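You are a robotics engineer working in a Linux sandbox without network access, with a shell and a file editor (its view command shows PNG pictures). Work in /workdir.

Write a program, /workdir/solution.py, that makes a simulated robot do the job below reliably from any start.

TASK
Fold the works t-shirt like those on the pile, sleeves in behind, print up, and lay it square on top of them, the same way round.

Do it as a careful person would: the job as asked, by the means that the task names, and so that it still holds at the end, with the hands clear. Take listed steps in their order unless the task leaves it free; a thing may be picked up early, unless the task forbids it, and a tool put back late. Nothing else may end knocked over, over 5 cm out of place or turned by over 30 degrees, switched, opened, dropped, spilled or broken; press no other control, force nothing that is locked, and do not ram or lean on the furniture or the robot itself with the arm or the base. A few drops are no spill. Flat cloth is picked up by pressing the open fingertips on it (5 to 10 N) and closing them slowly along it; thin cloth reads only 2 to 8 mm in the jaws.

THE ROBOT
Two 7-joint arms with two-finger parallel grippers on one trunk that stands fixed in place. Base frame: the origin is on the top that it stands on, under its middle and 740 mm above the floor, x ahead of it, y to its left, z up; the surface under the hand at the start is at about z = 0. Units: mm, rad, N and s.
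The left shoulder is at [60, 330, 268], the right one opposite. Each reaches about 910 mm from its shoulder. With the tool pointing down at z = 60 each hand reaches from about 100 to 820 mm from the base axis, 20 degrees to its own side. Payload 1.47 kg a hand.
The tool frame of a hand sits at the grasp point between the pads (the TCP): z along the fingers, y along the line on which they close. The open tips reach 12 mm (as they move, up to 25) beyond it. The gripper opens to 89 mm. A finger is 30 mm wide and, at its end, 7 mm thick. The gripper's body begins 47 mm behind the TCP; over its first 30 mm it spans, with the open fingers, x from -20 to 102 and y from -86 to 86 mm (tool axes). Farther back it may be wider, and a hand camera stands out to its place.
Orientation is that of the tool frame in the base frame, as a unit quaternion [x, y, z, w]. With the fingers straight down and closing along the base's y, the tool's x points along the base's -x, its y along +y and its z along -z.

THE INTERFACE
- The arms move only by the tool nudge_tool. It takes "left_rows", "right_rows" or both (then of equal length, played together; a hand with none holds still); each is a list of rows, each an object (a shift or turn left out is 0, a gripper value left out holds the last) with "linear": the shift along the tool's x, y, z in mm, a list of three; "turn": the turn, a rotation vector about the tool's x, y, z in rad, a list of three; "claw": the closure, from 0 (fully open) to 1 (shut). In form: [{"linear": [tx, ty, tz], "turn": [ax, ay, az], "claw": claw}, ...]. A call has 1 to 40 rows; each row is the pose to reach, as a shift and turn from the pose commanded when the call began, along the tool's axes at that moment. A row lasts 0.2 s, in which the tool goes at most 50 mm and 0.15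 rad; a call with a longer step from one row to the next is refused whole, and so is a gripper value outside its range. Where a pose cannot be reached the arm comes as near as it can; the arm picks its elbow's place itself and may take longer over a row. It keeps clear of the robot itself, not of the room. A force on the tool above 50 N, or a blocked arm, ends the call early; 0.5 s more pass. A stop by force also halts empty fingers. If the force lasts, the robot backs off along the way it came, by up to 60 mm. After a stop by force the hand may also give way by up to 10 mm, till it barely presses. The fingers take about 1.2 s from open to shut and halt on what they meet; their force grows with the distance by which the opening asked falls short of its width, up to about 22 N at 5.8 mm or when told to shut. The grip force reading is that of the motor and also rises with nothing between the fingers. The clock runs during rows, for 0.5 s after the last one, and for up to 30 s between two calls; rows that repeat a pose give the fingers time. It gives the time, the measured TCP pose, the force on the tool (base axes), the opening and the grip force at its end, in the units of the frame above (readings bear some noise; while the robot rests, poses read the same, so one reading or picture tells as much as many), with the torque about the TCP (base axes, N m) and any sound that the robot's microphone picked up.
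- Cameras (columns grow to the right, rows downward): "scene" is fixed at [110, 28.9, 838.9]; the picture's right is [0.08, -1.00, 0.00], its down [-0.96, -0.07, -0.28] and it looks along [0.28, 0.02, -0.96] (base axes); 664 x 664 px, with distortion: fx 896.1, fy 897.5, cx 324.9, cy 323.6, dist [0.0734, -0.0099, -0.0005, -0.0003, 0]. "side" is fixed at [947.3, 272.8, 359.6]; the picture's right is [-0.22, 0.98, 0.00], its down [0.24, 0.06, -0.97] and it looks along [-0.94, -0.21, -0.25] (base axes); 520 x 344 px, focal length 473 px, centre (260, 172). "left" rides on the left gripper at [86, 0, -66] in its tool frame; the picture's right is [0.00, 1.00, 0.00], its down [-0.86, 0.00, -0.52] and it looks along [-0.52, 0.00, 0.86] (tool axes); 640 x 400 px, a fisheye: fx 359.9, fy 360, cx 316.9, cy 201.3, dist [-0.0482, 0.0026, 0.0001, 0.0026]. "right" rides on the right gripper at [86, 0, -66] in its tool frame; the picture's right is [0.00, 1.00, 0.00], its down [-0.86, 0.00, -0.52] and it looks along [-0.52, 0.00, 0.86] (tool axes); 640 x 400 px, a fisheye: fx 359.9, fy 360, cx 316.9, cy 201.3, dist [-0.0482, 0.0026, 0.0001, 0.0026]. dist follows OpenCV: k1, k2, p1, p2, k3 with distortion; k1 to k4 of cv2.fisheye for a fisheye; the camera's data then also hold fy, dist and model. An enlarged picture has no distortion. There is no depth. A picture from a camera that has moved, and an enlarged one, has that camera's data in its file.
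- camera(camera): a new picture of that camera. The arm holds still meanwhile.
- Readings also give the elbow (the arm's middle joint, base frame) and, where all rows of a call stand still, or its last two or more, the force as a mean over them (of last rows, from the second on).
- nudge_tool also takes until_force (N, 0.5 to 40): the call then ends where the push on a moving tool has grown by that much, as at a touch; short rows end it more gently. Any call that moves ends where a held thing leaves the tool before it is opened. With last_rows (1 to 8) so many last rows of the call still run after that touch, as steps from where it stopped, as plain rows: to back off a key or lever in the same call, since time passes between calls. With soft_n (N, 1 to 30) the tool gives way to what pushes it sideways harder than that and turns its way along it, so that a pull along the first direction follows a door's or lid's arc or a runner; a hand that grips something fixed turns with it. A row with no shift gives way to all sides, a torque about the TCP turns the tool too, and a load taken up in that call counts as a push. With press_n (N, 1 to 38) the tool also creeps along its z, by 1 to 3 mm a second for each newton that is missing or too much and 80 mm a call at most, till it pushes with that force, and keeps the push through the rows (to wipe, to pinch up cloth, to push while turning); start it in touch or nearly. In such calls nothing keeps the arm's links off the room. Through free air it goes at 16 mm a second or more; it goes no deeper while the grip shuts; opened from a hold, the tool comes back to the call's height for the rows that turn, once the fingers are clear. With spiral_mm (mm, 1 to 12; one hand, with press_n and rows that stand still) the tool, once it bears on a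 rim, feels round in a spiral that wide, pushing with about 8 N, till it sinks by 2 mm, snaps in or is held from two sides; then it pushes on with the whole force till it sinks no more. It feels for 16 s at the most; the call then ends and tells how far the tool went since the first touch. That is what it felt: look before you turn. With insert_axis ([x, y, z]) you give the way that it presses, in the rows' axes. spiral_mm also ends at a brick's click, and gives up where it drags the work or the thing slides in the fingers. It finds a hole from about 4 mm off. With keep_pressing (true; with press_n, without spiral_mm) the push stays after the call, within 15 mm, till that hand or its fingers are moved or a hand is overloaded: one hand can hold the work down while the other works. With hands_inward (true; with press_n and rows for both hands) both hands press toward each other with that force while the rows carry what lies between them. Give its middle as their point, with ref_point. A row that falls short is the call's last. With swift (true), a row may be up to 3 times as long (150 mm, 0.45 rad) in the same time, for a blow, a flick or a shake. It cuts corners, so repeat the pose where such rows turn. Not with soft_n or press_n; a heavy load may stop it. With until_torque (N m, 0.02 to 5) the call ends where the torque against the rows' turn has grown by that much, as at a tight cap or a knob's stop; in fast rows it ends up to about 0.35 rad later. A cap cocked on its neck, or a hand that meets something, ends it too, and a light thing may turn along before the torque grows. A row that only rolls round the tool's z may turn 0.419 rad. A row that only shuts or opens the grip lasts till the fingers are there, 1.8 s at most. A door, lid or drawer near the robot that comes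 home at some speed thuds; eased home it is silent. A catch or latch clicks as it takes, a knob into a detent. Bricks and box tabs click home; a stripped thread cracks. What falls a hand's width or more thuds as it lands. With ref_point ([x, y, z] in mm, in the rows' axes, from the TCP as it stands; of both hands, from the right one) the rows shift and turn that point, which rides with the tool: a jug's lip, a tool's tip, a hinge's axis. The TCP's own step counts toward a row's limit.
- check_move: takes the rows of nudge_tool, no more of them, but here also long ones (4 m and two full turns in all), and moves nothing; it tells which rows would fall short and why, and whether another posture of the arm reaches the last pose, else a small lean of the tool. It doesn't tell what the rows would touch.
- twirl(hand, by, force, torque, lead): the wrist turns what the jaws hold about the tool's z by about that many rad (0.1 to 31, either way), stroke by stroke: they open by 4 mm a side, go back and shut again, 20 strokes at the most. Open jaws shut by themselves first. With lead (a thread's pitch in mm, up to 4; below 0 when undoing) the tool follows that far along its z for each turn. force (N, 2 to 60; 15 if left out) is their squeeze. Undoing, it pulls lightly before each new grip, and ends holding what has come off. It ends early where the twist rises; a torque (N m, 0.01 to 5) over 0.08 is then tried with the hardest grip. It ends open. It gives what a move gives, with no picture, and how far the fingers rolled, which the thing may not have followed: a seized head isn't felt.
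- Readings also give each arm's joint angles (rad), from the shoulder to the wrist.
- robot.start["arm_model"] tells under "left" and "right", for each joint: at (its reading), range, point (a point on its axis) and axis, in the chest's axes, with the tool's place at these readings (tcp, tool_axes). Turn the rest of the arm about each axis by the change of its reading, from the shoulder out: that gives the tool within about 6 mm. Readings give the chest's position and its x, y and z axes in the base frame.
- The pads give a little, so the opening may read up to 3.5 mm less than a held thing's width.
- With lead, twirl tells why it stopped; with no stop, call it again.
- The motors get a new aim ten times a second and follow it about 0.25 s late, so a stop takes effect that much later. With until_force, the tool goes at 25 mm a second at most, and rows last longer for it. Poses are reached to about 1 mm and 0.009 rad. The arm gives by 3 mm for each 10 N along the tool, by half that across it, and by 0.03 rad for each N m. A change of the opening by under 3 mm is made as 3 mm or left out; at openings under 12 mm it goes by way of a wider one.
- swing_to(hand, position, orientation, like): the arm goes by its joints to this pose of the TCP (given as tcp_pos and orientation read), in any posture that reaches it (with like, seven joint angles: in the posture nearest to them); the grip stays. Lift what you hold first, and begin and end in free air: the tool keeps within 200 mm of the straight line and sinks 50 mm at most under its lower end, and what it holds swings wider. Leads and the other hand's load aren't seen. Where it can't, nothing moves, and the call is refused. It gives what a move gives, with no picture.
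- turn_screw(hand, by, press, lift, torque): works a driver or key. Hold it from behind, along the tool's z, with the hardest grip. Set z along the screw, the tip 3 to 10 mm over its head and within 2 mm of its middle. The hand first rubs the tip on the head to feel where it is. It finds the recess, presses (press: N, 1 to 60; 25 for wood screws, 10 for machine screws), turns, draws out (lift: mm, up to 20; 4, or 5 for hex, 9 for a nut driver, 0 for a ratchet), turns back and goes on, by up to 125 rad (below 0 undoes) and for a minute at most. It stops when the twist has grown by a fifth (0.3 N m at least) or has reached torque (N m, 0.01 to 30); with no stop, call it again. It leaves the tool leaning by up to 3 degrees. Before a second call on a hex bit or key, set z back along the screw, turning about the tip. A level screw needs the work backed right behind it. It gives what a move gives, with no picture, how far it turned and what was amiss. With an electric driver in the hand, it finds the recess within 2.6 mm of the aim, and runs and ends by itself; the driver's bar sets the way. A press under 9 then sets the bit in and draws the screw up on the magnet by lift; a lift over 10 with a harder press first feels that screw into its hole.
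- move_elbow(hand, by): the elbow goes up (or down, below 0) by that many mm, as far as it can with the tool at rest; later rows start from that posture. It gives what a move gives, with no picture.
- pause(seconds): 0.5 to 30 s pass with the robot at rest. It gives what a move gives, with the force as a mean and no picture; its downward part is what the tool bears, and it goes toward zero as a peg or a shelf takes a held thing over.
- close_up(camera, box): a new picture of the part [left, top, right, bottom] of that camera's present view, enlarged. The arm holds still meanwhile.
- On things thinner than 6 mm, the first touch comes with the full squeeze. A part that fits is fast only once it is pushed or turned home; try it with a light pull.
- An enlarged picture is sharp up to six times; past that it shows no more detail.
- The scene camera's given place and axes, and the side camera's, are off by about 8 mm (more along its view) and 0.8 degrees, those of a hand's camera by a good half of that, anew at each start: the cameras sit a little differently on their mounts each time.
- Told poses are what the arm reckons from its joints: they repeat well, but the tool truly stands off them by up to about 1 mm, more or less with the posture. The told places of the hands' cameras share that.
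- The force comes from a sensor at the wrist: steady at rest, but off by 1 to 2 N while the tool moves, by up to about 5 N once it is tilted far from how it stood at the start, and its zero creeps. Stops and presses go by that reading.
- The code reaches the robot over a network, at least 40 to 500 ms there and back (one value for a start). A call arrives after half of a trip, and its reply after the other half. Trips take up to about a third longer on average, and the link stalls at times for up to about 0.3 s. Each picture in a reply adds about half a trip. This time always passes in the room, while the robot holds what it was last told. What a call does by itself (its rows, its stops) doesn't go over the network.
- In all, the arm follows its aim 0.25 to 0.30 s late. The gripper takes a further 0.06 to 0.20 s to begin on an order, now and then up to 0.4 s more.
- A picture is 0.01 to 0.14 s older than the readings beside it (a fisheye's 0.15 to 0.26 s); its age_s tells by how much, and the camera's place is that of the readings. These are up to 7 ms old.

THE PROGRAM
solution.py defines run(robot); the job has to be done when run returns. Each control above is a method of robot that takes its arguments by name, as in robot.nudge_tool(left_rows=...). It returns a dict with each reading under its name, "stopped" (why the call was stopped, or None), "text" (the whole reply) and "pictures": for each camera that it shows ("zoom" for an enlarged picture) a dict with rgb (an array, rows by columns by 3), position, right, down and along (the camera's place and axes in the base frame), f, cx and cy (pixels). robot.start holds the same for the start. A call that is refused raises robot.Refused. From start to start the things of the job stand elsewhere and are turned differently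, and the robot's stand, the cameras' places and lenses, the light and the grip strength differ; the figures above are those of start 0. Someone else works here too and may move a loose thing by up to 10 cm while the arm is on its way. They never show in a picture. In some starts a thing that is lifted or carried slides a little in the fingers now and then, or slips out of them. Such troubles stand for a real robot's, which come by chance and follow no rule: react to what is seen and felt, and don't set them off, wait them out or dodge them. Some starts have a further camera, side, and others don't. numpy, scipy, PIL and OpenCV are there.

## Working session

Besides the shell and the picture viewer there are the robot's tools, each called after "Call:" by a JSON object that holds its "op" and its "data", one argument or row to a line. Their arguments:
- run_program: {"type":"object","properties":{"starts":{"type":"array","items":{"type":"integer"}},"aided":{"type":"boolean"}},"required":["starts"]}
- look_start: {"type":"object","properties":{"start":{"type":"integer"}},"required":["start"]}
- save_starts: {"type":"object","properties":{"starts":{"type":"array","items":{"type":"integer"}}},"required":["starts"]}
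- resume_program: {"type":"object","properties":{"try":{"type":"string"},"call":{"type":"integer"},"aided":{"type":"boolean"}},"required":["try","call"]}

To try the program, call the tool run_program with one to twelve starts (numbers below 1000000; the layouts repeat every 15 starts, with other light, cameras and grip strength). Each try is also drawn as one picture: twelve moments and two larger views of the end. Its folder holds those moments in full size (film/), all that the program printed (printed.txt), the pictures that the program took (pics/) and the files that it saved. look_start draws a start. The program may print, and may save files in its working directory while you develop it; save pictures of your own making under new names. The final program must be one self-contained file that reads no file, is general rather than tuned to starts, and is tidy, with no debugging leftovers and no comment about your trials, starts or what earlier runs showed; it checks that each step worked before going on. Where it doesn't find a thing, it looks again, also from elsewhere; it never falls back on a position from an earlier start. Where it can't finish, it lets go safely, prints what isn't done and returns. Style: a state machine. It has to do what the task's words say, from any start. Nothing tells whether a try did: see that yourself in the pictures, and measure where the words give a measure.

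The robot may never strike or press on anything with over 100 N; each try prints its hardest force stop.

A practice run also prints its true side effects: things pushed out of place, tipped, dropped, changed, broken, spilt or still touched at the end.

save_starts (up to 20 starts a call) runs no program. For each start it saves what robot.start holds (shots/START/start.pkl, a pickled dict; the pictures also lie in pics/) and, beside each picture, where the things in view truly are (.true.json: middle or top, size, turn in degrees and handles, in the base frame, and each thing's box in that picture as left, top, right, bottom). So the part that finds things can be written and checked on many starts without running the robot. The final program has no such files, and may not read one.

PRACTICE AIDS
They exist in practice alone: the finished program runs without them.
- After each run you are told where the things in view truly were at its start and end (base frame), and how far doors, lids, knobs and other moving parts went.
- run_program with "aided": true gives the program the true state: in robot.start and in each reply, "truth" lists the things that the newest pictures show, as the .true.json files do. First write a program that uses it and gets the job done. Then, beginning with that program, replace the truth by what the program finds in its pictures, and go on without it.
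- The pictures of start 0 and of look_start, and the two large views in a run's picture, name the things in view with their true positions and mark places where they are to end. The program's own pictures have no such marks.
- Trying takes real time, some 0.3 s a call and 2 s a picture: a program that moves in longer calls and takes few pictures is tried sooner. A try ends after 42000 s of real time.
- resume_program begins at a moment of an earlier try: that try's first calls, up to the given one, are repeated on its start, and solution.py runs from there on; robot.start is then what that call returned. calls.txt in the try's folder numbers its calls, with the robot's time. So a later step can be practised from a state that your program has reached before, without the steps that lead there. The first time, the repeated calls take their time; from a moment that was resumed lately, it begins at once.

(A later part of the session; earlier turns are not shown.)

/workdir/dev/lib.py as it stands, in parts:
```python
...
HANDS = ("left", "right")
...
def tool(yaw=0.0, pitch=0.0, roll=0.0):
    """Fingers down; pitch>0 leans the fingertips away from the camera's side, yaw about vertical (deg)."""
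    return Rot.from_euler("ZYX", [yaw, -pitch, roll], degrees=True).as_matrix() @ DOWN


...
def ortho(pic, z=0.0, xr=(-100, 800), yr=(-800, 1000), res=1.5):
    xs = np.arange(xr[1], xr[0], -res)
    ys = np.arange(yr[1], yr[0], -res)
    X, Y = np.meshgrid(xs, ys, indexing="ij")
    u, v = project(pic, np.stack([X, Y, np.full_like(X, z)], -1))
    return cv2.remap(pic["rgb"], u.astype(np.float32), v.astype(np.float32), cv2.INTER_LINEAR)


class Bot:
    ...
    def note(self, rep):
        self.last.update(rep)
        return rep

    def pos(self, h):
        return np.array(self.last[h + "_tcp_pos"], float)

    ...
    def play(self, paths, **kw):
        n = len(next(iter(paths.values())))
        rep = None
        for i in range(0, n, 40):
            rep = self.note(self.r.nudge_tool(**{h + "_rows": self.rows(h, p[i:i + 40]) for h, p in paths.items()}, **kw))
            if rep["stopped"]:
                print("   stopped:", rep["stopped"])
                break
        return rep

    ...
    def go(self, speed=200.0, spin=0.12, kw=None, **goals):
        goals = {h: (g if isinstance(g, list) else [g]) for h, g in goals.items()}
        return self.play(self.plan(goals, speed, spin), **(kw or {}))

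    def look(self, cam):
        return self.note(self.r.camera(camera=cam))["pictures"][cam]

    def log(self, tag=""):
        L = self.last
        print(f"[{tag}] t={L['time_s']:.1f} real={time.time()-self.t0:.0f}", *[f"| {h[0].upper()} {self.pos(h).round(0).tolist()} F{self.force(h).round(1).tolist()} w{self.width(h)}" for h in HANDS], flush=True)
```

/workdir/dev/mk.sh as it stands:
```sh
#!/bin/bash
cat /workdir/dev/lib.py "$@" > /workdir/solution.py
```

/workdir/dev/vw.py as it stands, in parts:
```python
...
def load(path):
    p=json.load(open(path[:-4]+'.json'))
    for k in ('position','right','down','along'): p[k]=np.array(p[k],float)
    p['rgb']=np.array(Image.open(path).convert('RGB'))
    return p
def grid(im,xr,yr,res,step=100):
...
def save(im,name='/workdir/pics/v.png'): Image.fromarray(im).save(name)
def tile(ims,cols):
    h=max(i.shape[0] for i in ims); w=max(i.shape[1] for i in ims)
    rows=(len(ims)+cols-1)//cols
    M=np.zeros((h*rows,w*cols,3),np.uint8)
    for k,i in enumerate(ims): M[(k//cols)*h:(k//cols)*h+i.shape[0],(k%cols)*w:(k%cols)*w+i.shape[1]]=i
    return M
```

```bash
cd /workdir/dev
python3 - <<'EOF'
s=open('lib.py').read()
s=s.replace('''        goals = {h: (g if isinstance(g, list) else [g]) for h, g in goals.items()}
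''','''        goals = {h: (g if isinstance(g, list) else [g]) for h, g in goals.items()}
        n = max(len(g) for g in goals.values())
        goals = {h: g + [(None,)] * (n - len(g)) for h, g in goals.items()}
''')
s=s.replace('''            if rep["stopped"]:
                print("   stopped:", rep["stopped"])''','''            for k, v in rep.items():
                if "out of reach" in k:
                    print("   !", k[:5], v[:150])
            if rep["stopped"]:
                print("   stopped:", rep["stopped"][:120])''')
s+='''

SHOULDER = {"left": np.array([60.0, 330, 268]), "right": np.array([60.0, -330, 268])}


def unit(v):
    v = np.asarray(v, float)
    return v / np.linalg.norm(v)


def lean(R, toward, deg):
    t = unit([toward[0], toward[1], 0])
    return Rot.from_rotvec(np.cross([0, 0, -1.0], t) * np.radians(deg)).as_matrix() @ R


def out(yaw, deg):
    return lean(tool(yaw), (1, 0), deg)


def wrist_dist(h, p, R):
    w = np.asarray(p, float) - 247 * R[:, 2] - SHOULDER[h]
    along = w @ R[:, 2]
    across = np.linalg.norm(w - along * R[:, 2])
    return np.hypot(along, across - 76)


def pinch_pose(h, xy, yaw):
    """Least lean about the closing line that brings the place into reach."""
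    R0 = tool(yaw)
    t = R0[:, 0] * np.sign(R0[:2, 0] @ (np.asarray(xy) - SHOULDER[h][:2]))
    near = np.linalg.norm(np.asarray(xy) - SHOULDER[h][:2]) < 200
    if near:
        return lean(R0, t, -20)
    for deg in range(0, 50, 5):
        R = lean(R0, t, deg)
        if wrist_dist(h, [xy[0], xy[1], 28], R) < 630:
            break
    return R


def tip_drop(R):
    return 24 * -R[2, 2] + 15 * abs(R[2, 0])


def truth(b, cam="scene"):
    b.look(cam)
    for t in b.last.get("truth", []):
        if "own_corners" in t:
            print("   truth", {k: t[k] for k in ("own_corners", "neck", "top_z", "lies_open")})
            return t


def pinch(b, goals, opening=45, press=7, z=0.0, high=110):
    c = 1 - opening / 89
    b.go(speed=240, spin=0.145, **{h: [([p[0], p[1], max(high, min(b.pos(h)[2], 200))], R, c), ([p[0], p[1], z + 30 + tip_drop(R)], R, c)] for h, (p, R) in goals.items()})
    b.go(speed=100, **{h: ([p[0], p[1], z + 6 + tip_drop(R)], R, c) for h, (p, R) in goals.items()})
    rows = [{"claw": c}] * 3 + [{"claw": 1.0}]
    b.note(b.r.nudge_tool(**{h + "_rows": rows for h in goals}, press_n=press))
    b.log("shut")


def release(b, hands=HANDS, opening=40, up=110):
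    c = 1 - opening / 89
    b.play({h: [(b.pos(h), b.rot(h), c)] + [(b.pos(h) + [0, 0, up * s], b.rot(h), c) for s in (0.1, 0.3, 0.65, 1)] for h in hands})
    b.log("released")


def overview(b, yl=250, yr=-200):
    b.go(speed=240, spin=0.145, left=([340, yl, 480], out(180, 28), 0.0), right=([340, yr, 480], out(-180, 28), 0.0))
    b.look("left")
    return truth(b, "right")
'''
open('lib.py','w').write(s)
EOF
cat > e4.py <<'EOF'

VARIANT = {(325, -90): ("V3", 0.15), (327, 36): ("V3", 0.55), (342, -59): ("S2a", 0.15), (333, 86): ("S2a", 0.55),
           (329, 128): ("S1", 640), (309, -99): ("direct", 0), (326, 44): ("S1", 450), (348, 75): ("S1", 560)}
FAST = dict(speed=240, spin=0.145)


def ang(v):
    return np.degrees(np.arctan2(v[1], v[0]))


def stretch(b, relax):
    d = unit(b.pos("left") - b.pos("right"))
    b.go(speed=25, kw=dict(until_force=3), left=(b.pos("left") + 50 * d,), right=(b.pos("right") - 50 * d,))
    span = np.linalg.norm(b.pos("left") - b.pos("right"))
    b.log(f"taut {span:.0f}")
    return span - relax


def fold_line_A(b, t, yn, pleat=False):
    hn, hp, sp, sn = [np.array(c[:2]) for c in t["own_corners"]]
    neck = np.array(t["neck"][:2])
    lat = unit(sp - neck)
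    lat = Rot.from_euler("z", 0 if pleat else 10, degrees=True).as_matrix()[:2, :2] @ lat
    if pleat:
        lat = unit(sp - sn)
    ax = np.array([lat[1], -lat[0]])
    ps = neck + (132 if pleat else 140) * lat + (-5 if pleat else 40) * ax
    hl = unit(hp - hn)
    ph = hp - 88 * hl - 24 * np.array([hl[1], -hl[0]])
    print("   points", ps.round(), ph.round(), ang(lat), ang(hl))
    pinch(b, {"left": (ps, pinch_pose("left", ps, 90 + ang(lat))), "right": (ph, pinch_pose("right", ph, ang(hl) - 90))})
    b.look("left"); b.look("right")
    b.go(**FAST, left=[([ps[0], ps[1], 100],), ([480, yn - 60, 400], out(90, 20)), ([660, yn - 60, 520], out(90, 40))],
         right=[([ph[0], ph[1], 100],), ([560, yn - 560, 400], out(-90, 20)), ([660, yn - 590, 520], out(-90, 40))])
    b.log("hang")
    span = stretch(b, 8)
    truth(b, "side"); b.look("scene")
    yl, yr = yn - 40, yn - 40 - span
    path = [(670, 330, 20), (450, 200, 0), (330, 70, -10), (250, 34, -20)]
    b.go(speed=200, left=[([x, yl, z], out(90, a)) for x, z, a in path], right=[([x, yr, z], out(-90, a)) for x, z, a in path])
    b.log("laid"); b.look("scene")
    release(b)
    overview(b)


def run(robot):
    b = Bot(robot)
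    t = [t for t in robot.start["truth"] if "own_corners" in t][0]
    kind, par = VARIANT[(int(t["centre"][0]), int(t["centre"][1]))]
    print(kind, par)
    hn, hp, sp, sn = [np.array(c[:2]) for c in t["own_corners"]]
    hl = unit(hp - hn)
    rot = ang(hl) - 95
    Rz = Rot.from_euler("z", rot, degrees=True).as_matrix()[:2, :2]
    yn = min(260, t["centre"][1] + 320)
    if kind == "direct":
        fold_line_A(b, t, yn, True)
    elif kind in ("V3", "S2a"):
        pc = sp + Rz @ (np.array([140, -66]) * par + [-8, -24])
        ph = hp + Rz @ np.array([-24, -24])
        pinch(b, {"left": (pc, pinch_pose("left", pc, 180 + rot - 25)), "right": (ph, pinch_pose("right", ph, rot))})
        b.look("left"); b.look("right")
        du, v = 100 - 66 * par, 90 + 140 * par
        if kind == "V3":
            b.go(**FAST, left=[([pc[0] + 10, pc[1], 120],), ([450, yn - v, 450], out(90, 20)), ([660, yn - v, 560 + du], out(90, 60))],
                 right=[([ph[0], ph[1] - 20, 100],), ([560, yn - 560, 380], out(-90, 20)), ([660, yn - 590, 560], out(-90, 60))])
            b.log("hang"); b.look("side")
            span = stretch(b, 20)
            truth(b, "side"); b.look("scene")
            yl = yn - v; yr = yl - np.sqrt(span ** 2 - du ** 2)
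            xf = 260
            pl = [(670, 330 + du, 25), (400, 250 + du, 0), (xf - 10, 200 + du, 0), (xf - 10, 90 + du, 0), (xf + 35 + du * .7, 70 + du * .6, 0), (xf + 55 + du, 38, 0)]
            pr = [(670, 330, 25), (400, 250, 0), (xf - 10, 200, 0), (xf - 10, 90, 0), (xf + 35, 70, 0), (xf + 55, 38, 0)]
            b.go(left=[([x, yl, z], out(90, a)) for x, z, a in pl], right=[([x, yr, z], out(-90, a)) for x, z, a in pr])
            b.log("laid"); b.look("scene")
            release(b)
            overview(b)
        else:
            b.go(**FAST, left=[([pc[0] + 10, pc[1], 120],), ([330, yn - v, 350 + du], out(110, 0)), ([330, yn - v, 400 + du], out(90, 10)), ([520 + du * .5, yn - v, 160 + du * .5], out(90, 0)), ([530 + du, yn - v, 36],)],
                 right=[([ph[0], ph[1] - 20, 100],), ([480, yn - 520, 330], out(-70, 0)), ([330, yn - 620, 400], out(-90, 10)), ([500, yn - 620, 160], out(-90, 0)), ([530, yn - 620, 36],)])
            b.log("laid"); b.look("scene")
            release(b)
            t = overview(b)
            fold_line_A(b, t, yn)
    else:
        pl = hp + Rz @ np.array([-24, -24]); pr = hn + Rz @ np.array([-28, 24])
        pinch(b, {"left": (pl, tool(90 + rot)), "right": (pr, tool(-90 + rot))})
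        def pose(cx, cy, z, turn, tilt, half=208):
            d = np.array([-np.sin(np.radians(turn)), np.cos(np.radians(turn))]) * half
            res = []
            for h, s in (("left", 1), ("right", -1)):
                p = np.array([cx + s * d[0], cy + s * d[1], z])
                res.append((p, lean(tool(90 * s + turn), (p - SHOULDER[h])[:2], tilt[s < 0])))
            return res
        yc = t["centre"][1]
        ps = [pose(560, yc, 150, 0, (0, 0), 200), pose(520, yc, 400, 0, (15, 15)), pose(480, yc, par, 0, (par / 9,) * 2)]
        b.go(**FAST, left=[p[0] for p in ps], right=[p[1] for p in ps])
        b.log("hang"); truth(b, "side"); b.look("scene")
        ps = [pose(450, yc - 60, par * .75, -30, (40, 20)), pose(430, -200, 220, -60, (35, 0)), pose(430, -330, 40, -65, (35, 0), 200)]
        b.go(left=[p[0] for p in ps], right=[p[1] for p in ps])
        b.log("laid"); b.look("scene")
        release(b)
        t = overview(b)
        fold_line_A(b, t, yn)
EOF
./mk.sh e4.py
cat > fake.py <<'EOF'
"""Kinematic stand-in for syntax checks: python3 fake.py START"""
import sys, pickle, json, glob, numpy as np, runpy
from scipy.spatial.transform import Rotation as Rot
class Fake:
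    class Refused(Exception): pass
    def __init__(s, n):
        s.start = pickle.load(open(f'/workdir/shots/{n}/start.pkl','rb'))
        th={}
        for f in glob.glob(f'/workdir/shots/{n}/pics/*.true.json'):
            for t in json.load(open(f))['things']: th[tuple(t['centre'])]=t
        s.start['truth']=list(th.values()); s.cur=dict(s.start)
    def nudge_tool(s, left_rows=None, right_rows=None, **kw):
        json.dumps([left_rows,right_rows,kw])
        if left_rows and right_rows: assert len(left_rows)==len(right_rows)
        for h,rows in (('left',left_rows),('right',right_rows)):
            if not rows: continue
            assert len(rows)<=40
            p0=np.array(s.cur[h+'_tcp_pos']); R0=Rot.from_quat(s.cur[h+'_orientation'])
            pp,pr=np.zeros(3),Rot.identity(); k=3 if kw.get('swift') else 1
            for r in rows:
                l=np.array(r.get('linear',[0,0,0]),float); t=Rot.from_rotvec(r.get('turn',[0,0,0]))
                w=(pr.inv()*t).as_rotvec()
                assert np.linalg.norm(l-pp)<=50*k and (np.linalg.norm(w)<=.15*k or np.linalg.norm(w[:2])<1e-3 and np.linalg.norm(l-pp)<.1 and abs(w[2])<.419),(h,l-pp,w)
                pp,pr=l,t
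                if 'claw' in r: assert 0<=r['claw']<=1; s.cur[h+'_grip_width']=max(4.5,89*(1-r['claw']))
            s.cur[h+'_tcp_pos']=(p0+R0.apply(pp)).tolist(); s.cur[h+'_orientation']=(R0*pr).as_quat().tolist()
        s.cur['time_s']+=.7+.2*len(left_rows or right_rows)
        return dict(s.cur)
    def camera(s,camera): return dict(s.cur)
    def pause(s,seconds): return dict(s.cur)
    def check_move(s,**k): return dict(s.cur,text='every row is in reach')
if __name__=='__main__':
    for n in sys.argv[1:]:
        print('=====',n); runpy.run_path('/workdir/solution.py')['run'](Fake(int(n)))
EOF
python3 fake.py 9 1 10 4 0 12 11 8 | egrep "=====|Error|released|points" | cut -c1-150
```

```text
===== 9
[released] t=23.9 real=0 | L [405.0, 119.0, 148.0] F[0.0, 0.0, 0.0] w40.0 | R [315.0, -441.0, 148.0] F[0.0, 0.0, 0.0] w40.0
===== 1
[released] t=23.5 real=0 | L [379.0, 93.0, 148.0] F[0.0, 0.0, 0.0] w40.0 | R [315.0, -411.0, 148.0] F[0.0, 0.0, 0.0] w40.0
===== 10
[released] t=16.1 real=0 | L [620.0, 149.0, 146.0] F[0.0, 0.0, 0.0] w40.0 | R [530.0, -360.0, 146.0] F[0.0, 0.0, 0.0] w40.0
   points [213. 102.] [567.  60.] 99.42127443439225 96.67869356880033
[released] t=41.3 real=0 | L [250.0, 220.0, 144.0] F[0.0, 0.0, 0.0] w40.0 | R [250.0, -402.0, 144.0] F[0.0, 0.0, 0.0] w40.0
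===== 4
[released] t=16.5 real=0 | L [594.0, 93.0, 146.0] F[0.0, 0.0, 0.0] w40.0 | R [530.0, -360.0, 146.0] F[0.0, 0.0, 0.0] w40.0
   points [203. 246.] [559. 202.] 98.6543734434237 96.28127579802396
[released] t=41.5 real=0 | L [250.0, 220.0, 144.0] F[0.0, 0.0, 0.0] w40.0 | R [250.0, -402.0, 144.0] F[0.0, 0.0, 0.0] w40.0
===== 0
[released] t=17.8 real=0 | L [611.0, -245.0, 150.0] F[0.0, 0.0, 0.0] w40.0 | R [249.0, -415.0, 150.0] F[0.0, 0.0, 0.0] w40.0
   points [202. 291.] [556. 240.] 97.68627750217578 95.1944289077348
[released] t=44.4 real=0 | L [250.0, 220.0, 144.0] F[0.0, 0.0, 0.0] w40.0 | R [250.0, -402.0, 144.0] F[0.0, 0.0, 0.0] w40.0
===== 12
   points [140.  31.] [521.  41.] 96.84277341263095 102.32691050473939
[released] t=22.1 real=0 | L [250.0, 181.0, 144.0] F[0.0, 0.0, 0.0] w40.0 | R [250.0, -441.0, 144.0] F[0.0, 0.0, 0.0] w40.0
===== 11
[released] t=16.6 real=0 | L [611.0, -245.0, 150.0] F[0.0, 0.0, 0.0] w40.0 | R [249.0, -415.0, 150.0] F[0.0, 0.0, 0.0] w40.0
   points [194. 202.] [549. 164.] 99.80773300520143 97.22431569404534
[released] t=43.2 real=0 | L [250.0, 220.0, 144.0] F[0.0, 0.0, 0.0] w40.0 | R [250.0, -402.0, 144.0] F[0.0, 0.0, 0.0] w40.0
===== 8
[released] t=17.2 real=0 | L [611.0, -245.0, 150.0] F[0.0, 0.0, 0.0] w40.0 | R [249.0, -415.0, 150.0] F[0.0, 0.0, 0.0] w40.0
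   points [218. 235.] [574. 191.] 98.6543734434237 96.28127579802396
[released] t=43.6 real=0 | L [250.0, 220.0, 144.0] F[0.0, 0.0, 0.0] w40.0 | R [250.0, -402.0, 144.0] F[0.0, 0.0, 0.0] w40.0
```

Call:
{"op": "run_program", "data": {
  "starts": [9,1,10,4,0,12,11,8],
  "aided": true
}}

```text
start 9: the program ran to its end; ended at 35 s after 16 calls; force stops 0; side effects: pressed on fit table with the arm or base; picture: runs/006_start9/film.png
truly, at the start (base frame, mm): blue works t-shirt middle [325.0, -90.0, 12.0], its own corners (two of the hem, then the upper outer ends) [[606.0, -318.0, 10.0], [570.0, 110.0, 2.0], [192.0, 228.0, 7.0], [186.0, -301.0, 40.0]], the middle of its top edge [178.0, -70.0, 2.0], 56% lying open
truly, at the end (base frame, mm): blue works t-shirt middle [416.0, -126.0, 5.0], its own corners (two of the hem, then the upper outer ends) [[583.0, -503.0, 2.0], [258.0, -464.0, 9.0], [263.0, 61.0, 32.0], [664.0, 23.0, -95.0]], the middle of its top edge [414.0, 175.0, 2.0], 72% lying open
V3 0.15
[shut] t=13.4 real=421 | L [205.0, 194.0, 30.0] F[-0.6, -0.9, 6.6] w4.5 | R [549.0, 86.0, 27.0] F[-0.3, -0.5, 7.1] w3.8
[hang] t=18.6 real=663 | L [660.0, 118.0, 646.0] F[0.7, -0.9, -0.3] w3.8 | R [662.0, -358.0, 557.0] F[0.1, 0.6, 0.2] w3.5
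   stopped: stopped in row 11 (right hand): the force on the tool changed by as much as was asked; the commanded pose now lies on th
[taut 572] t=21.8 real=775 | L [659.0, 160.0, 654.0] F[0.6, -3.2, -1.1] w3.8 | R [662.0, -402.0, 548.0] F[-0.2, 3.2, 0.7] w3.5
   truth {'own_corners': [[682.0, -391.0, 86.0], [683.0, -425.0, 537.0], [697.0, 172.0, 636.0], [688.0, 43.0, -6.0]], 'neck': [708.0, 186.0, 312.0], 'top_z': 650.0, 'lies_open': 0.09}
   stopped: stopped in row 20 (right hand): the arm was blocked (upper arm on something outside); the commanded pose is now the meas
[laid] t=28.4 real=1015 | L [267.0, 120.0, 296.0] F[0.0, -0.9, -0.9] w3.8 | R [279.0, -422.0, 198.0] F[-0.2, 0.9, 0.2] w3.5
[released] t=30.9 real=1081 | L [267.0, 121.0, 406.0] F[-0.1, 0.2, 0.0] w40.0 | R [279.0, -422.0, 309.0] F[0.2, 0.3, 0.1] w39.7
   truth {'own_corners': [[583.0, -503.0, 2.0], [258.0, -464.0, 9.0], [263.0, 61.0, 32.0], [664.0, 23.0, -95.0]], 'neck': [414.0, 175.0, 2.0], 'top_z': 48.0, 'lies_open': 0.72}

start 1: the program ran to its end; ended at 34 s after 16 calls; force stops 0; side effects: none; picture: runs/006_start1/film.png
truly, at the start (base frame, mm): blue works t-shirt middle [327.0, 36.0, 12.0], its own corners (two of the hem, then the upper outer ends) [[621.0, -176.0, 10.0], [561.0, 250.0, 2.0], [176.0, 345.0, 7.0], [201.0, -183.0, 40.0]], the middle of its top edge [179.0, 47.0, 2.0], 56% lying open; folded works t-shirt middle [350.0, 607.0, 29.0], turned 75.0 degrees; folded works t-shirt middle [338.0, 612.0, 9.0], turned 72.0 degrees
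truly, at the end (base frame, mm): blue works t-shirt middle [418.0, -101.0, 2.0], its own corners (two of the hem, then the upper outer ends) [[585.0, -475.0, 2.0], [245.0, -439.0, 12.0], [284.0, 112.0, 19.0], [664.0, 25.0, -103.0]], the middle of its top edge [427.0, 189.0, 2.0], 73% lying open
V3 0.55
[shut] t=14.1 real=438 | L [248.0, 289.0, 30.0] F[-0.6, -0.8, 6.4] w6.0 | R [540.0, 226.0, 29.0] F[0.1, -0.7, 7.2] w4.8
[hang] t=19.3 real=689 | L [658.0, 90.0, 620.0] F[0.0, 0.0, -1.8] w4.4 | R [660.0, -330.0, 554.0] F[0.3, 0.0, -0.7] w3.6
   stopped: stopped in row 10 (right hand): the force on the tool changed by as much as was asked; the commanded pose now lies on th
[taut 511] t=22.3 real=794 | L [657.0, 133.0, 627.0] F[0.1, -3.0, -1.1] w4.4 | R [660.0, -372.0, 547.0] F[-0.2, 3.2, -0.3] w3.6
   truth {'own_corners': [[685.0, -354.0, 83.0], [690.0, -388.0, 539.0], [725.0, 170.0, 580.0], [670.0, 44.0, -5.0]], 'neck': [750.0, 158.0, 282.0], 'top_z': 622.0, 'lies_open': 0.09}
   stopped: stopped in row 20 (right hand): the arm was blocked (upper arm on something outside); the commanded pose is now the meas
[laid] t=27.9 real=999 | L [266.0, 91.0, 268.0] F[-0.2, -1.1, -0.7] w4.0 | R [277.0, -394.0, 202.0] F[-0.2, 1.3, -0.1] w3.6
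[released] t=30.4 real=1075 | L [266.0, 91.0, 379.0] F[-0.4, 0.2, 0.2] w40.0 | R [276.0, -394.0, 313.0] F[-0.2, 0.4, -0.4] w39.6
   truth {'own_corners': [[585.0, -475.0, 2.0], [245.0, -439.0, 12.0], [284.0, 112.0, 19.0], [664.0, 25.0, -103.0]], 'neck': [427.0, 189.0, 2.0], 'top_z': 34.0, 'lies_open': 0.73}

start 10: the program ran to its end; ended at 58 s after 26 calls; force stops 0; side effects: none; picture: runs/006_start10/film.png
truly, at the start (base frame, mm): blue works t-shirt middle [342.0, -59.0, 12.0], its own corners (two of the hem, then the upper outer ends) [[631.0, -277.0, 10.0], [581.0, 150.0, 2.0], [199.0, 254.0, 8.0], [211.0, -277.0, 41.0]], the middle of its top edge [196.0, -43.0, 2.0], 57% lying open
truly, at the end (base frame, mm): blue works t-shirt middle [365.0, -16.0, 8.0], its own corners (two of the hem, then the upper outer ends) [[254.0, -362.0, 11.0], [397.0, -272.0, 3.0], [393.0, 210.0, 20.0], [672.0, 16.0, -7.0]], the middle of its top edge [400.0, 275.0, 7.0], 55% lying open
S2a 0.15
[shut] t=10.4 real=278 | L [213.0, 221.0, 30.0] F[0.1, 0.6, 5.5] w3.7 | R [559.0, 126.0, 27.0] F[-1.2, -1.1, 8.1] w4.0
[laid] t=17.4 real=650 | L [620.0, 151.0, 35.0] F[0.2, 0.2, 1.7] w3.7 | R [528.0, -362.0, 32.0] F[-1.1, -0.3, 5.5] w4.0
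[released] t=21.8 real=812 | L [619.0, 151.0, 144.0] F[0.2, 0.0, -0.2] w39.7 | R [528.0, -361.0, 140.0] F[0.0, 0.0, 0.1] w40.0
   truth {'own_corners': [[484.0, -404.0, 2.0], [542.0, -379.0, 17.0], [637.0, 162.0, 1.0], [164.0, -32.0, 34.0]], 'neck': [366.0, 141.0, 2.0], 'top_z': 55.0, 'lies_open': 0.58}
   points [512. 137.] [ 452. -392.] 14.431039312913533 23.317708386755065
[shut] t=39.1 real=1226 | L [513.0, 136.0, 29.0] F[0.5, -0.8, 6.5] w4.7 | R [454.0, -392.0, 30.0] F[0.8, 0.7, 7.2] w6.8
[hang] t=43.6 real=1424 | L [660.0, 197.0, 515.0] F[1.7, -2.2, -0.5] w4.3 | R [659.0, -332.0, 517.0] F[0.1, 1.2, -0.6] w5.3
   stopped: stopped in row 7 (right hand): the force on the tool changed by as much as was asked; the commanded pose now lies on the
[taut 570] t=45.6 real=1492 | L [659.0, 218.0, 515.0] F[1.6, -4.3, -0.3] w4.3 | R [659.0, -352.0, 517.0] F[0.2, 3.2, -0.6] w5.3
   truth {'own_corners': [[680.0, -376.0, 484.0], [713.0, -297.0, 360.0], [717.0, 186.0, 357.0], [662.0, -2.0, 61.0]], 'neck': [698.0, 240.0, 342.0], 'top_z': 512.0, 'lies_open': 0.15}
[laid] t=50.8 real=1696 | L [252.0, 218.0, 34.0] F[0.7, -0.6, 2.6] w4.0 | R [254.0, -340.0, 35.0] F[2.0, 1.6, 9.8] w4.3
[released] t=54.1 real=1826 | L [252.0, 218.0, 143.0] F[-0.1, 0.7, -0.6] w40.0 | R [252.0, -340.0, 142.0] F[0.0, 0.0, 0.3] w39.7
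   truth {'own_corners': [[254.0, -362.0, 11.0], [397.0, -272.0, 3.0], [393.0, 210.0, 20.0], [672.0, 16.0, -7.0]], 'neck': [400.0, 275.0, 7.0], 'top_z': 41.0, 'lies_open': 0.55}

start 4: the program ran to its end; ended at 62 s after 26 calls; force stops 0; side effects: wt shirt on the floor; picture: runs/006_start4/film.png
truly, at the start (base frame, mm): blue works t-shirt middle [333.0, 86.0, 12.0], its own corners (two of the hem, then the upper outer ends) [[620.0, -135.0, 10.0], [573.0, 292.0, 2.0], [192.0, 400.0, 7.0], [199.0, -129.0, 40.0]], the middle of its top edge [185.0, 102.0, 2.0], 57% lying open; folded works t-shirt middle [335.0, 588.0, 29.0], turned 88.0 degrees
truly, at the end (base frame, mm): blue works t-shirt middle [716.0, -327.0, -707.0], its own corners (two of the hem, then the upper outer ends) [[893.0, -324.0, -730.0], [907.0, -296.0, -733.0], [684.0, -381.0, -731.0], [730.0, -279.0, -739.0]], the middle of its top edge [609.0, -317.0, -738.0], 15% lying open
S2a 0.55
[shut] t=13.0 real=459 | L [264.0, 342.0, 27.0] F[0.4, -0.8, 5.3] w6.6 | R [559.0, 270.0, 29.0] F[-1.7, 0.9, 7.6] w3.9
[laid] t=21.5 real=864 | L [591.0, 92.0, 32.0] F[-0.1, 0.0, 0.4] w5.9 | R [530.0, -362.0, 32.0] F[0.0, 0.0, 1.1] w3.9
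[released] t=25.1 real=970 | L [592.0, 92.0, 140.0] F[-0.3, -0.1, 0.2] w40.2 | R [531.0, -361.0, 142.0] F[-0.1, 0.0, 0.0] w40.2
   truth {'own_corners': [[490.0, -352.0, 2.0], [553.0, -359.0, 2.0], [643.0, 137.0, 1.0], [194.0, -93.0, 36.0]], 'neck': [355.0, 106.0, 2.0], 'top_z': 68.0, 'lies_open': 0.49}
   points [501. 107.] [ 468. -325.] 16.1436000600554 -6.34019174590991
[shut] t=42.8 real=1397 | L [503.0, 107.0, 30.0] F[0.7, 0.5, 7.0] w7.4 | R [470.0, -325.0, 31.0] F[-0.9, 0.3, 6.6] w6.2
[hang] t=47.3 real=1586 | L [659.0, 192.0, 516.0] F[-0.1, -9.2, -0.7] w6.2 | R [660.0, -322.0, 517.0] F[-1.2, 11.3, -1.2] w5.9
   stopped: stopped in row 3 (left hand): the held thing left the tool; the commanded pose is now the measured one
[taut 555] t=48.7 real=1638 | L [661.0, 211.0, 516.0] F[-0.3, -0.1, 0.6] w0.0 | R [659.0, -343.0, 516.0] F[-1.1, 2.3, -2.0] w5.9
   truth {'own_corners': [[680.0, -366.0, 494.0], [716.0, -383.0, 409.0], [708.0, -492.0, 8.0], [664.0, -506.0, 10.0]], 'neck': [702.0, -441.0, -100.0], 'top_z': 516.0, 'lies_open': 0.09}
[laid] t=54.3 real=1830 | L [250.0, 220.0, 33.0] F[-0.2, 0.2, 0.1] w0.0 | R [251.0, -327.0, 35.0] F[2.1, -0.8, 4.2] w5.9
[released] t=57.7 real=1937 | L [250.0, 220.0, 144.0] F[-0.2, -0.2, -0.3] w40.2 | R [250.0, -328.0, 143.0] F[0.6, -0.8, 0.6] w40.2
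   truth {'own_corners': [[893.0, -324.0, -730.0], [907.0, -296.0, -733.0], [684.0, -381.0, -731.0], [730.0, -279.0, -739.0]], 'neck': [609.0, -317.0, -738.0], 'top_z': -635.0, 'lies_open': 0.15}

start 0: the program ran to its end; ended at 51 s after 27 calls; force stops 0; side effects: none; picture: runs/006_start0/film.png
truly, at the start (base frame, mm): blue works t-shirt middle [329.0, 128.0, 12.0], its own corners (two of the hem, then the upper outer ends) [[611.0, -99.0, 10.0], [572.0, 330.0, 2.0], [193.0, 444.0, 7.0], [191.0, -84.0, 40.0]], the middle of its top edge [181.0, 147.0, 2.0], 56% lying open
truly, at the end (base frame, mm): blue works t-shirt middle [421.0, 38.0, 3.0], its own corners (two of the hem, then the upper outer ends) [[593.0, -353.0, 5.0], [342.0, -237.0, 10.0], [346.0, 238.0, 40.0], [695.0, 130.0, -74.0]], the middle of its top edge [411.0, 278.0, 5.0], 69% lying open
S1 640
[shut] t=8.3 real=307 | L [550.0, 305.0, 28.0] F[-0.9, 0.4, 7.0] w5.1 | R [586.0, -74.0, 27.0] F[-0.2, 0.0, 6.6] w4.7
[hang] t=12.3 real=511 | L [480.0, 336.0, 636.0] F[0.7, -2.8, 0.9] w4.3 | R [480.0, -82.0, 635.0] F[-1.0, -1.5, -1.1] w4.3
   truth {'own_corners': [[519.0, -85.0, 621.0], [519.0, 356.0, 626.0], [528.0, 388.0, 83.0], [509.0, -12.0, 114.0]], 'neck': [497.0, 107.0, 2.0], 'top_z': 648.0, 'lies_open': 0.1}
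   stopped: stopped in row 19 (right hand): the arm was blocked (upper arm on something outside); the commanded pose is now the meas
[laid] t=17.0 real=715 | L [593.0, -11.0, 286.0] F[0.9, -3.2, -0.3] w4.3 | R [275.0, -253.0, 287.0] F[0.3, 0.2, -0.2] w4.3
[released] t=19.6 real=793 | L [594.0, -7.0, 400.0] F[1.7, -0.5, 0.6] w40.6 | R [275.0, -252.0, 398.0] F[-0.2, -0.4, 0.3] w39.8
   truth {'own_corners': [[291.0, -380.0, 3.0], [568.0, -179.0, 2.0], [615.0, 312.0, 5.0], [456.0, -65.0, 27.0]], 'neck': [475.0, 91.0, 2.0], 'top_z': 45.0, 'lies_open': 0.41}
   points [565. 205.] [ 483. -211.] 67.64638903238878 35.965831218101826
[shut] t=33.3 real=1026 | L [566.0, 204.0, 29.0] F[-0.2, -1.6, 6.3] w4.3 | R [486.0, -210.0, 28.0] F[-0.5, 0.8, 7.2] w3.9
[hang] t=37.6 real=1309 | L [659.0, 190.0, 516.0] F[0.9, -11.2, 0.3] w3.9 | R [660.0, -322.0, 515.0] F[-0.1, 9.0, -0.9] w3.1
   stopped: stopped in row 4 (left hand): the force on the tool changed by as much as was asked; the commanded pose now lies on the 
[taut 507] t=38.9 real=1377 | L [659.0, 188.0, 516.0] F[0.9, -8.7, -0.1] w3.9 | R [659.0, -320.0, 516.0] F[0.0, 6.9, -1.0] w3.1
   truth {'own_corners': [[697.0, -354.0, 131.0], [691.0, -277.0, 418.0], [720.0, 185.0, 412.0], [721.0, 114.0, -21.0]], 'neck': [706.0, 227.0, 333.0], 'top_z': 516.0, 'lies_open': 0.12}
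[laid] t=44.1 real=1611 | L [256.0, 218.0, 34.0] F[0.3, -6.3, 2.2] w3.9 | R [256.0, -282.0, 33.0] F[-0.1, 7.0, 1.2] w2.7
[released] t=47.1 real=1738 | L [254.0, 220.0, 142.0] F[-0.6, -0.3, 0.6] w40.2 | R [254.0, -283.0, 141.0] F[-1.0, 0.9, -0.8] w40.2
   truth {'own_corners': [[593.0, -353.0, 5.0], [342.0, -237.0, 10.0], [346.0, 238.0, 40.0], [695.0, 130.0, -74.0]], 'neck': [411.0, 278.0, 5.0], 'top_z': 41.0, 'lies_open': 0.69}

start 12: the program ran to its end; ended at 20 s after 15 calls; force stops 0; side effects: none; picture: runs/006_start12/film.png
truly, at the start (base frame, mm): blue works t-shirt middle [309.0, -99.0, 12.0], its own corners (two of the hem, then the upper outer ends) [[618.0, -289.0, 10.0], [526.0, 132.0, 2.0], [136.0, 198.0, 7.0], [199.0, -327.0, 40.0]], the middle of its top edge [161.0, -99.0, 2.0], 57% lying open
truly, at the end (base frame, mm): blue works t-shirt middle [309.0, -99.0, 12.0], its own corners (two of the hem, then the upper outer ends) [[618.0, -289.0, 10.0], [526.0, 132.0, 2.0], [136.0, 198.0, 7.0], [199.0, -327.0, 40.0]], the middle of its top edge [161.0, -99.0, 2.0], 57% lying open
direct 0
   points [140.  31.] [521.  41.] 96.84277341263095 102.32691050473939
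   ! left  row 16 (row 16: joint 1, 7 at its end (1 is at the shoulder); short by 7.0 mm and 0.087 rad)
   ! left  row 1 (row 1: joint 1, 7 at its end (1 is at the shoulder); short by 16.0 mm and 0.07 rad)
[shut] t=7.4 real=27 | L [203.0, 42.0, 213.0] F[0.0, 0.1, -0.1] w0.0 | R [492.0, -23.0, 203.0] F[0.1, 0.6, -0.5] w0.0
   ! left  row 4 (row 4: joint 2, 7 at its end (1 is at the shoulder); short by 18.0 mm and 0.105 rad)
[hang] t=9.9 real=41 | L [145.0, 34.0, 106.0] F[0.0, -0.2, -0.1] w0.0 | R [523.0, 19.0, 117.0] F[0.3, 0.2, -0.5] w0.0
[taut 478] t=12.7 real=52 | L [95.0, 36.0, 105.0] F[-0.1, -0.1, -0.1] w0.0 | R [573.0, 18.0, 119.0] F[-0.1, 0.4, -0.5] w0.0
   truth {'own_corners': [[618.0, -289.0, 10.0], [526.0, 132.0, 2.0], [136.0, 198.0, 7.0], [199.0, -327.0, 40.0]], 'neck': [161.0, -99.0, 2.0], 'top_z': 56.0, 'lies_open': 0.57}
   ! left  row 2 (row 2: joint 2, 7 at its end (1 is at the shoulder); short by 31.0 mm and 0.122 rad)
[laid] t=14.8 real=66 | L [121.0, 43.0, 116.0] F[0.0, -0.2, -0.1] w0.0 | R [582.0, -10.0, 138.0] F[0.3, 1.1, -0.1] w0.0
[released] t=17.9 real=79 | L [121.0, 43.0, 227.0] F[0.0, 0.0, 0.2] w40.2 | R [583.0, -12.0, 249.0] F[0.0, 0.3, -0.4] w40.2
   ! left  row 1 (row 1: joint 1, 7 at its end (1 is at the shoulder); short by 5.0 mm and 0.017 rad)
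   truth {'own_corners': [[618.0, -289.0, 10.0], [526.0, 132.0, 2.0], [136.0, 198.0, 7.0], [199.0, -327.0, 40.0]], 'neck': [161.0, -99.0, 2.0], 'top_z': 56.0, 'lies_open': 0.57}

start 11: the program ran to its end; ended at 53 s after 27 calls; force stops 0; side effects: none; picture: runs/006_start11/film.png
truly, at the start (base frame, mm): blue works t-shirt middle [326.0, 44.0, 12.0], its own corners (two of the hem, then the upper outer ends) [[616.0, -172.0, 10.0], [562.0, 254.0, 2.0], [179.0, 355.0, 7.0], [196.0, -173.0, 41.0]], the middle of its top edge [178.0, 57.0, 2.0], 56% lying open; folded works t-shirt middle [363.0, 599.0, 29.0], turned 94.0 degrees
truly, at the end (base frame, mm): blue works t-shirt middle [400.0, -15.0, 4.0], its own corners (two of the hem, then the upper outer ends) [[594.0, -377.0, 3.0], [318.0, -357.0, 10.0], [424.0, 164.0, 11.0], [674.0, 165.0, -39.0]], the middle of its top edge [346.0, 282.0, 2.0], 73% lying open
S1 450
[shut] t=8.0 real=287 | L [540.0, 228.0, 28.0] F[-0.5, 0.8, 7.4] w4.6 | R [590.0, -149.0, 28.0] F[1.0, 0.2, 6.5] w4.6
[hang] t=12.2 real=682 | L [481.0, 253.0, 446.0] F[-0.1, -0.1, -0.1] w4.2 | R [481.0, -164.0, 446.0] F[0.2, 0.7, -0.5] w4.6
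   truth {'own_corners': [[511.0, -177.0, 429.0], [515.0, 269.0, 421.0], [287.0, 366.0, 7.0], [331.0, -289.0, 9.0]], 'neck': [194.0, 28.0, 2.0], 'top_z': 451.0, 'lies_open': 0.48}
   stopped: stopped in row 14 (right hand): the arm was blocked (upper arm on something outside); the commanded pose is now the meas
[laid] t=15.8 real=963 | L [588.0, 10.0, 268.0] F[0.8, 0.2, 2.1] w4.2 | R [289.0, -258.0, 266.0] F[0.4, -0.1, -0.7] w4.2
[released] t=18.9 real=1052 | L [587.0, 10.0, 379.0] F[-0.3, 0.1, 0.4] w39.9 | R [287.0, -258.0, 375.0] F[0.2, -0.1, -0.1] w39.9
   truth {'own_corners': [[304.0, -335.0, 2.0], [639.0, -47.0, 1.0], [361.0, 345.0, 7.0], [329.0, -294.0, 2.0]], 'neck': [194.0, 28.0, 2.0], 'top_z': 44.0, 'lies_open': 0.53}
   points [275. 149.] [557. -86.] 72.21911605696336 40.68569789283338
[shut] t=36.5 real=1498 | L [277.0, 148.0, 28.0] F[-0.2, 0.4, 7.1] w4.6 | R [558.0, -86.0, 29.0] F[0.3, -0.3, 6.3] w6.1
[hang] t=40.6 real=1672 | L [662.0, 200.0, 516.0] F[-0.2, -0.6, -0.5] w4.2 | R [662.0, -329.0, 516.0] F[0.4, 1.8, -1.1] w4.9
   stopped: stopped in row 4 (left hand): the force on the tool changed by as much as was asked; the commanded pose now lies on the 
[taut 546] t=42.2 real=1730 | L [661.0, 208.0, 514.0] F[-0.1, -3.1, -0.1] w4.2 | R [662.0, -338.0, 515.0] F[0.3, 3.7, -0.9] w4.9
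   truth {'own_corners': [[682.0, -369.0, 119.0], [707.0, -367.0, 433.0], [711.0, 152.0, 313.0], [672.0, 148.0, 20.0]], 'neck': [680.0, 261.0, 365.0], 'top_z': 511.0, 'lies_open': 0.1}
[laid] t=47.0 real=1889 | L [251.0, 220.0, 36.0] F[0.3, -2.0, 1.3] w4.2 | R [250.0, -318.0, 36.0] F[0.7, 1.1, 1.3] w4.6
[released] t=49.5 real=1963 | L [251.0, 221.0, 145.0] F[0.2, 0.3, -0.4] w39.9 | R [250.0, -319.0, 145.0] F[0.2, -0.4, -0.7] w39.5
   truth {'own_corners': [[594.0, -377.0, 3.0], [318.0, -357.0, 10.0], [424.0, 164.0, 11.0], [674.0, 165.0, -39.0]], 'neck': [346.0, 282.0, 2.0], 'top_z': 26.0, 'lies_open': 0.73}

start 8: the program ran to its end; ended at 59 s after 27 calls; force stops 0; side effects: none; picture: runs/006_start8/film.png
truly, at the start (base frame, mm): blue works t-shirt middle [348.0, 75.0, 12.0], its own corners (two of the hem, then the upper outer ends) [[635.0, -146.0, 10.0], [588.0, 281.0, 2.0], [207.0, 389.0, 7.0], [215.0, -140.0, 40.0]], the middle of its top edge [200.0, 91.0, 2.0], 57% lying open; folded works t-shirt middle [361.0, 620.0, 29.0], turned 73.0 degrees; folded works t-shirt middle [350.0, 623.0, 9.0], turned 71.0 degrees
truly, at the end (base frame, mm): blue works t-shirt middle [408.0, 70.0, 8.0], its own corners (two of the hem, then the upper outer ends) [[593.0, -250.0, 3.0], [304.0, -259.0, 18.0], [450.0, 205.0, 36.0], [670.0, 156.0, -29.0]], the middle of its top edge [396.0, 268.0, 3.0], 56% lying open
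S1 560
[shut] t=9.6 real=313 | L [567.0, 256.0, 28.0] F[0.0, 0.4, 7.3] w4.4 | R [609.0, -122.0, 27.0] F[0.4, -0.4, 7.0] w4.4
[hang] t=14.2 real=674 | L [484.0, 283.0, 556.0] F[-1.3, 0.1, -0.7] w3.9 | R [481.0, -131.0, 555.0] F[0.2, -0.5, -1.2] w4.4
   truth {'own_corners': [[519.0, -140.0, 539.0], [522.0, 296.0, 542.0], [529.0, 303.0, 2.0], [557.0, -121.0, 29.0]], 'neck': [360.0, 54.0, 2.0], 'top_z': 564.0, 'lies_open': 0.22}
   stopped: stopped in row 17 (right hand): the arm was blocked (upper arm on something outside); the commanded pose is now the meas
[laid] t=19.7 real=883 | L [597.0, -19.0, 273.0] F[-0.7, 0.4, -0.4] w3.9 | R [276.0, -265.0, 267.0] F[0.0, 0.1, -0.7] w4.4
[released] t=22.6 real=968 | L [596.0, -18.0, 382.0] F[-0.3, 0.5, -0.7] w40.0 | R [275.0, -265.0, 378.0] F[0.0, 0.2, -0.1] w40.5
   truth {'own_corners': [[282.0, -331.0, 2.0], [639.0, -72.0, 2.0], [558.0, 261.0, 2.0], [538.0, -119.0, 8.0]], 'neck': [356.0, 49.0, 2.0], 'top_z': 56.0, 'lies_open': 0.38}
   points [467. 143.] [ 554. -104.] 56.38368696736851 35.96051719664488
[shut] t=37.9 real=1254 | L [469.0, 142.0, 32.0] F[-0.2, -0.6, 6.8] w4.4 | R [556.0, -104.0, 31.0] F[-0.6, -0.8, 7.5] w6.9
[hang] t=42.6 real=1474 | L [659.0, 189.0, 516.0] F[-1.2, -9.9, -0.6] w3.9 | R [658.0, -319.0, 518.0] F[0.1, 10.0, -1.1] w3.9
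   stopped: stopped in row 3 (right hand): the force on the tool changed by as much as was asked; the commanded pose now lies on the
[taut 502] t=44.1 real=1524 | L [658.0, 186.0, 516.0] F[-1.3, -7.2, -0.5] w3.9 | R [658.0, -317.0, 519.0] F[0.0, 7.1, -1.1] w3.9
   truth {'own_corners': [[659.0, -290.0, 137.0], [700.0, -316.0, 447.0], [744.0, 144.0, 309.0], [652.0, 109.0, 42.0]], 'neck': [684.0, 224.0, 341.0], 'top_z': 513.0, 'lies_open': 0.11}
[laid] t=49.9 real=1750 | L [258.0, 216.0, 36.0] F[2.1, -5.3, 4.4] w3.9 | R [255.0, -277.0, 34.0] F[0.0, 4.9, 1.9] w3.7
[released] t=53.8 real=1880 | L [255.0, 219.0, 142.0] F[0.8, -0.4, 0.6] w40.0 | R [253.0, -277.0, 142.0] F[-0.1, 0.2, 0.0] w39.6
   truth {'own_corners': [[593.0, -250.0, 3.0], [304.0, -259.0, 18.0], [450.0, 205.0, 36.0], [670.0, 156.0, -29.0]], 'neck': [396.0, 268.0, 3.0], 'top_z': 49.0, 'lies_open': 0.56}
```

```bash
cd /workdir/dev; cat >> vw.py <<'EOF'
def pics(run,start,cam='*'):
    return sorted(f for f in glob.glob(f'/workdir/runs/{run:03d}_start{start}/pics/*_{cam}.png'))
def label(im,t):
    im=np.ascontiguousarray(im); cv2.putText(im,str(t),(30,im.shape[0]-8),0,0.6,(255,255,0),2); return im
def fit(im,h):
    return cv2.resize(im,(int(im.shape[1]*h/im.shape[0]),h),interpolation=cv2.INTER_AREA)
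def both(fl,fr,z=3,xr=(50,720),yr=(-620,480),res=2.0):
    a,c=ortho(load(fl),z,xr,yr,res),ortho(load(fr),z,xr,yr,res)
    ys=np.arange(yr[1],yr[0],-res)[None,:]
    mid=(load(fl)['position'][1]+load(fr)['position'][1])/2
    da,dc=a.max(2)<45,c.max(2)<45
    use=np.where(da&~dc,False,np.where(dc&~da,True,ys>mid))
    return grid(np.where(use[...,None],a,c),xr,yr,res)
EOF
python3 -c "
from vw import *
ims=[]
for s in (9,1,10,4,0,11,8):
    L,R=pics(6,s,'left'),pics(6,s,'right')
    n=[i for i in range(len(L)) if load(L[i])['position'][2]>500]
    for i in n:
        if s==4 and i==n[-1]: continue
        ims.append(label(both(L[i],R[i],res=2.2),f'{s} {i}'))
save(tile(ims,3))
"
```

```text
(no output)
```

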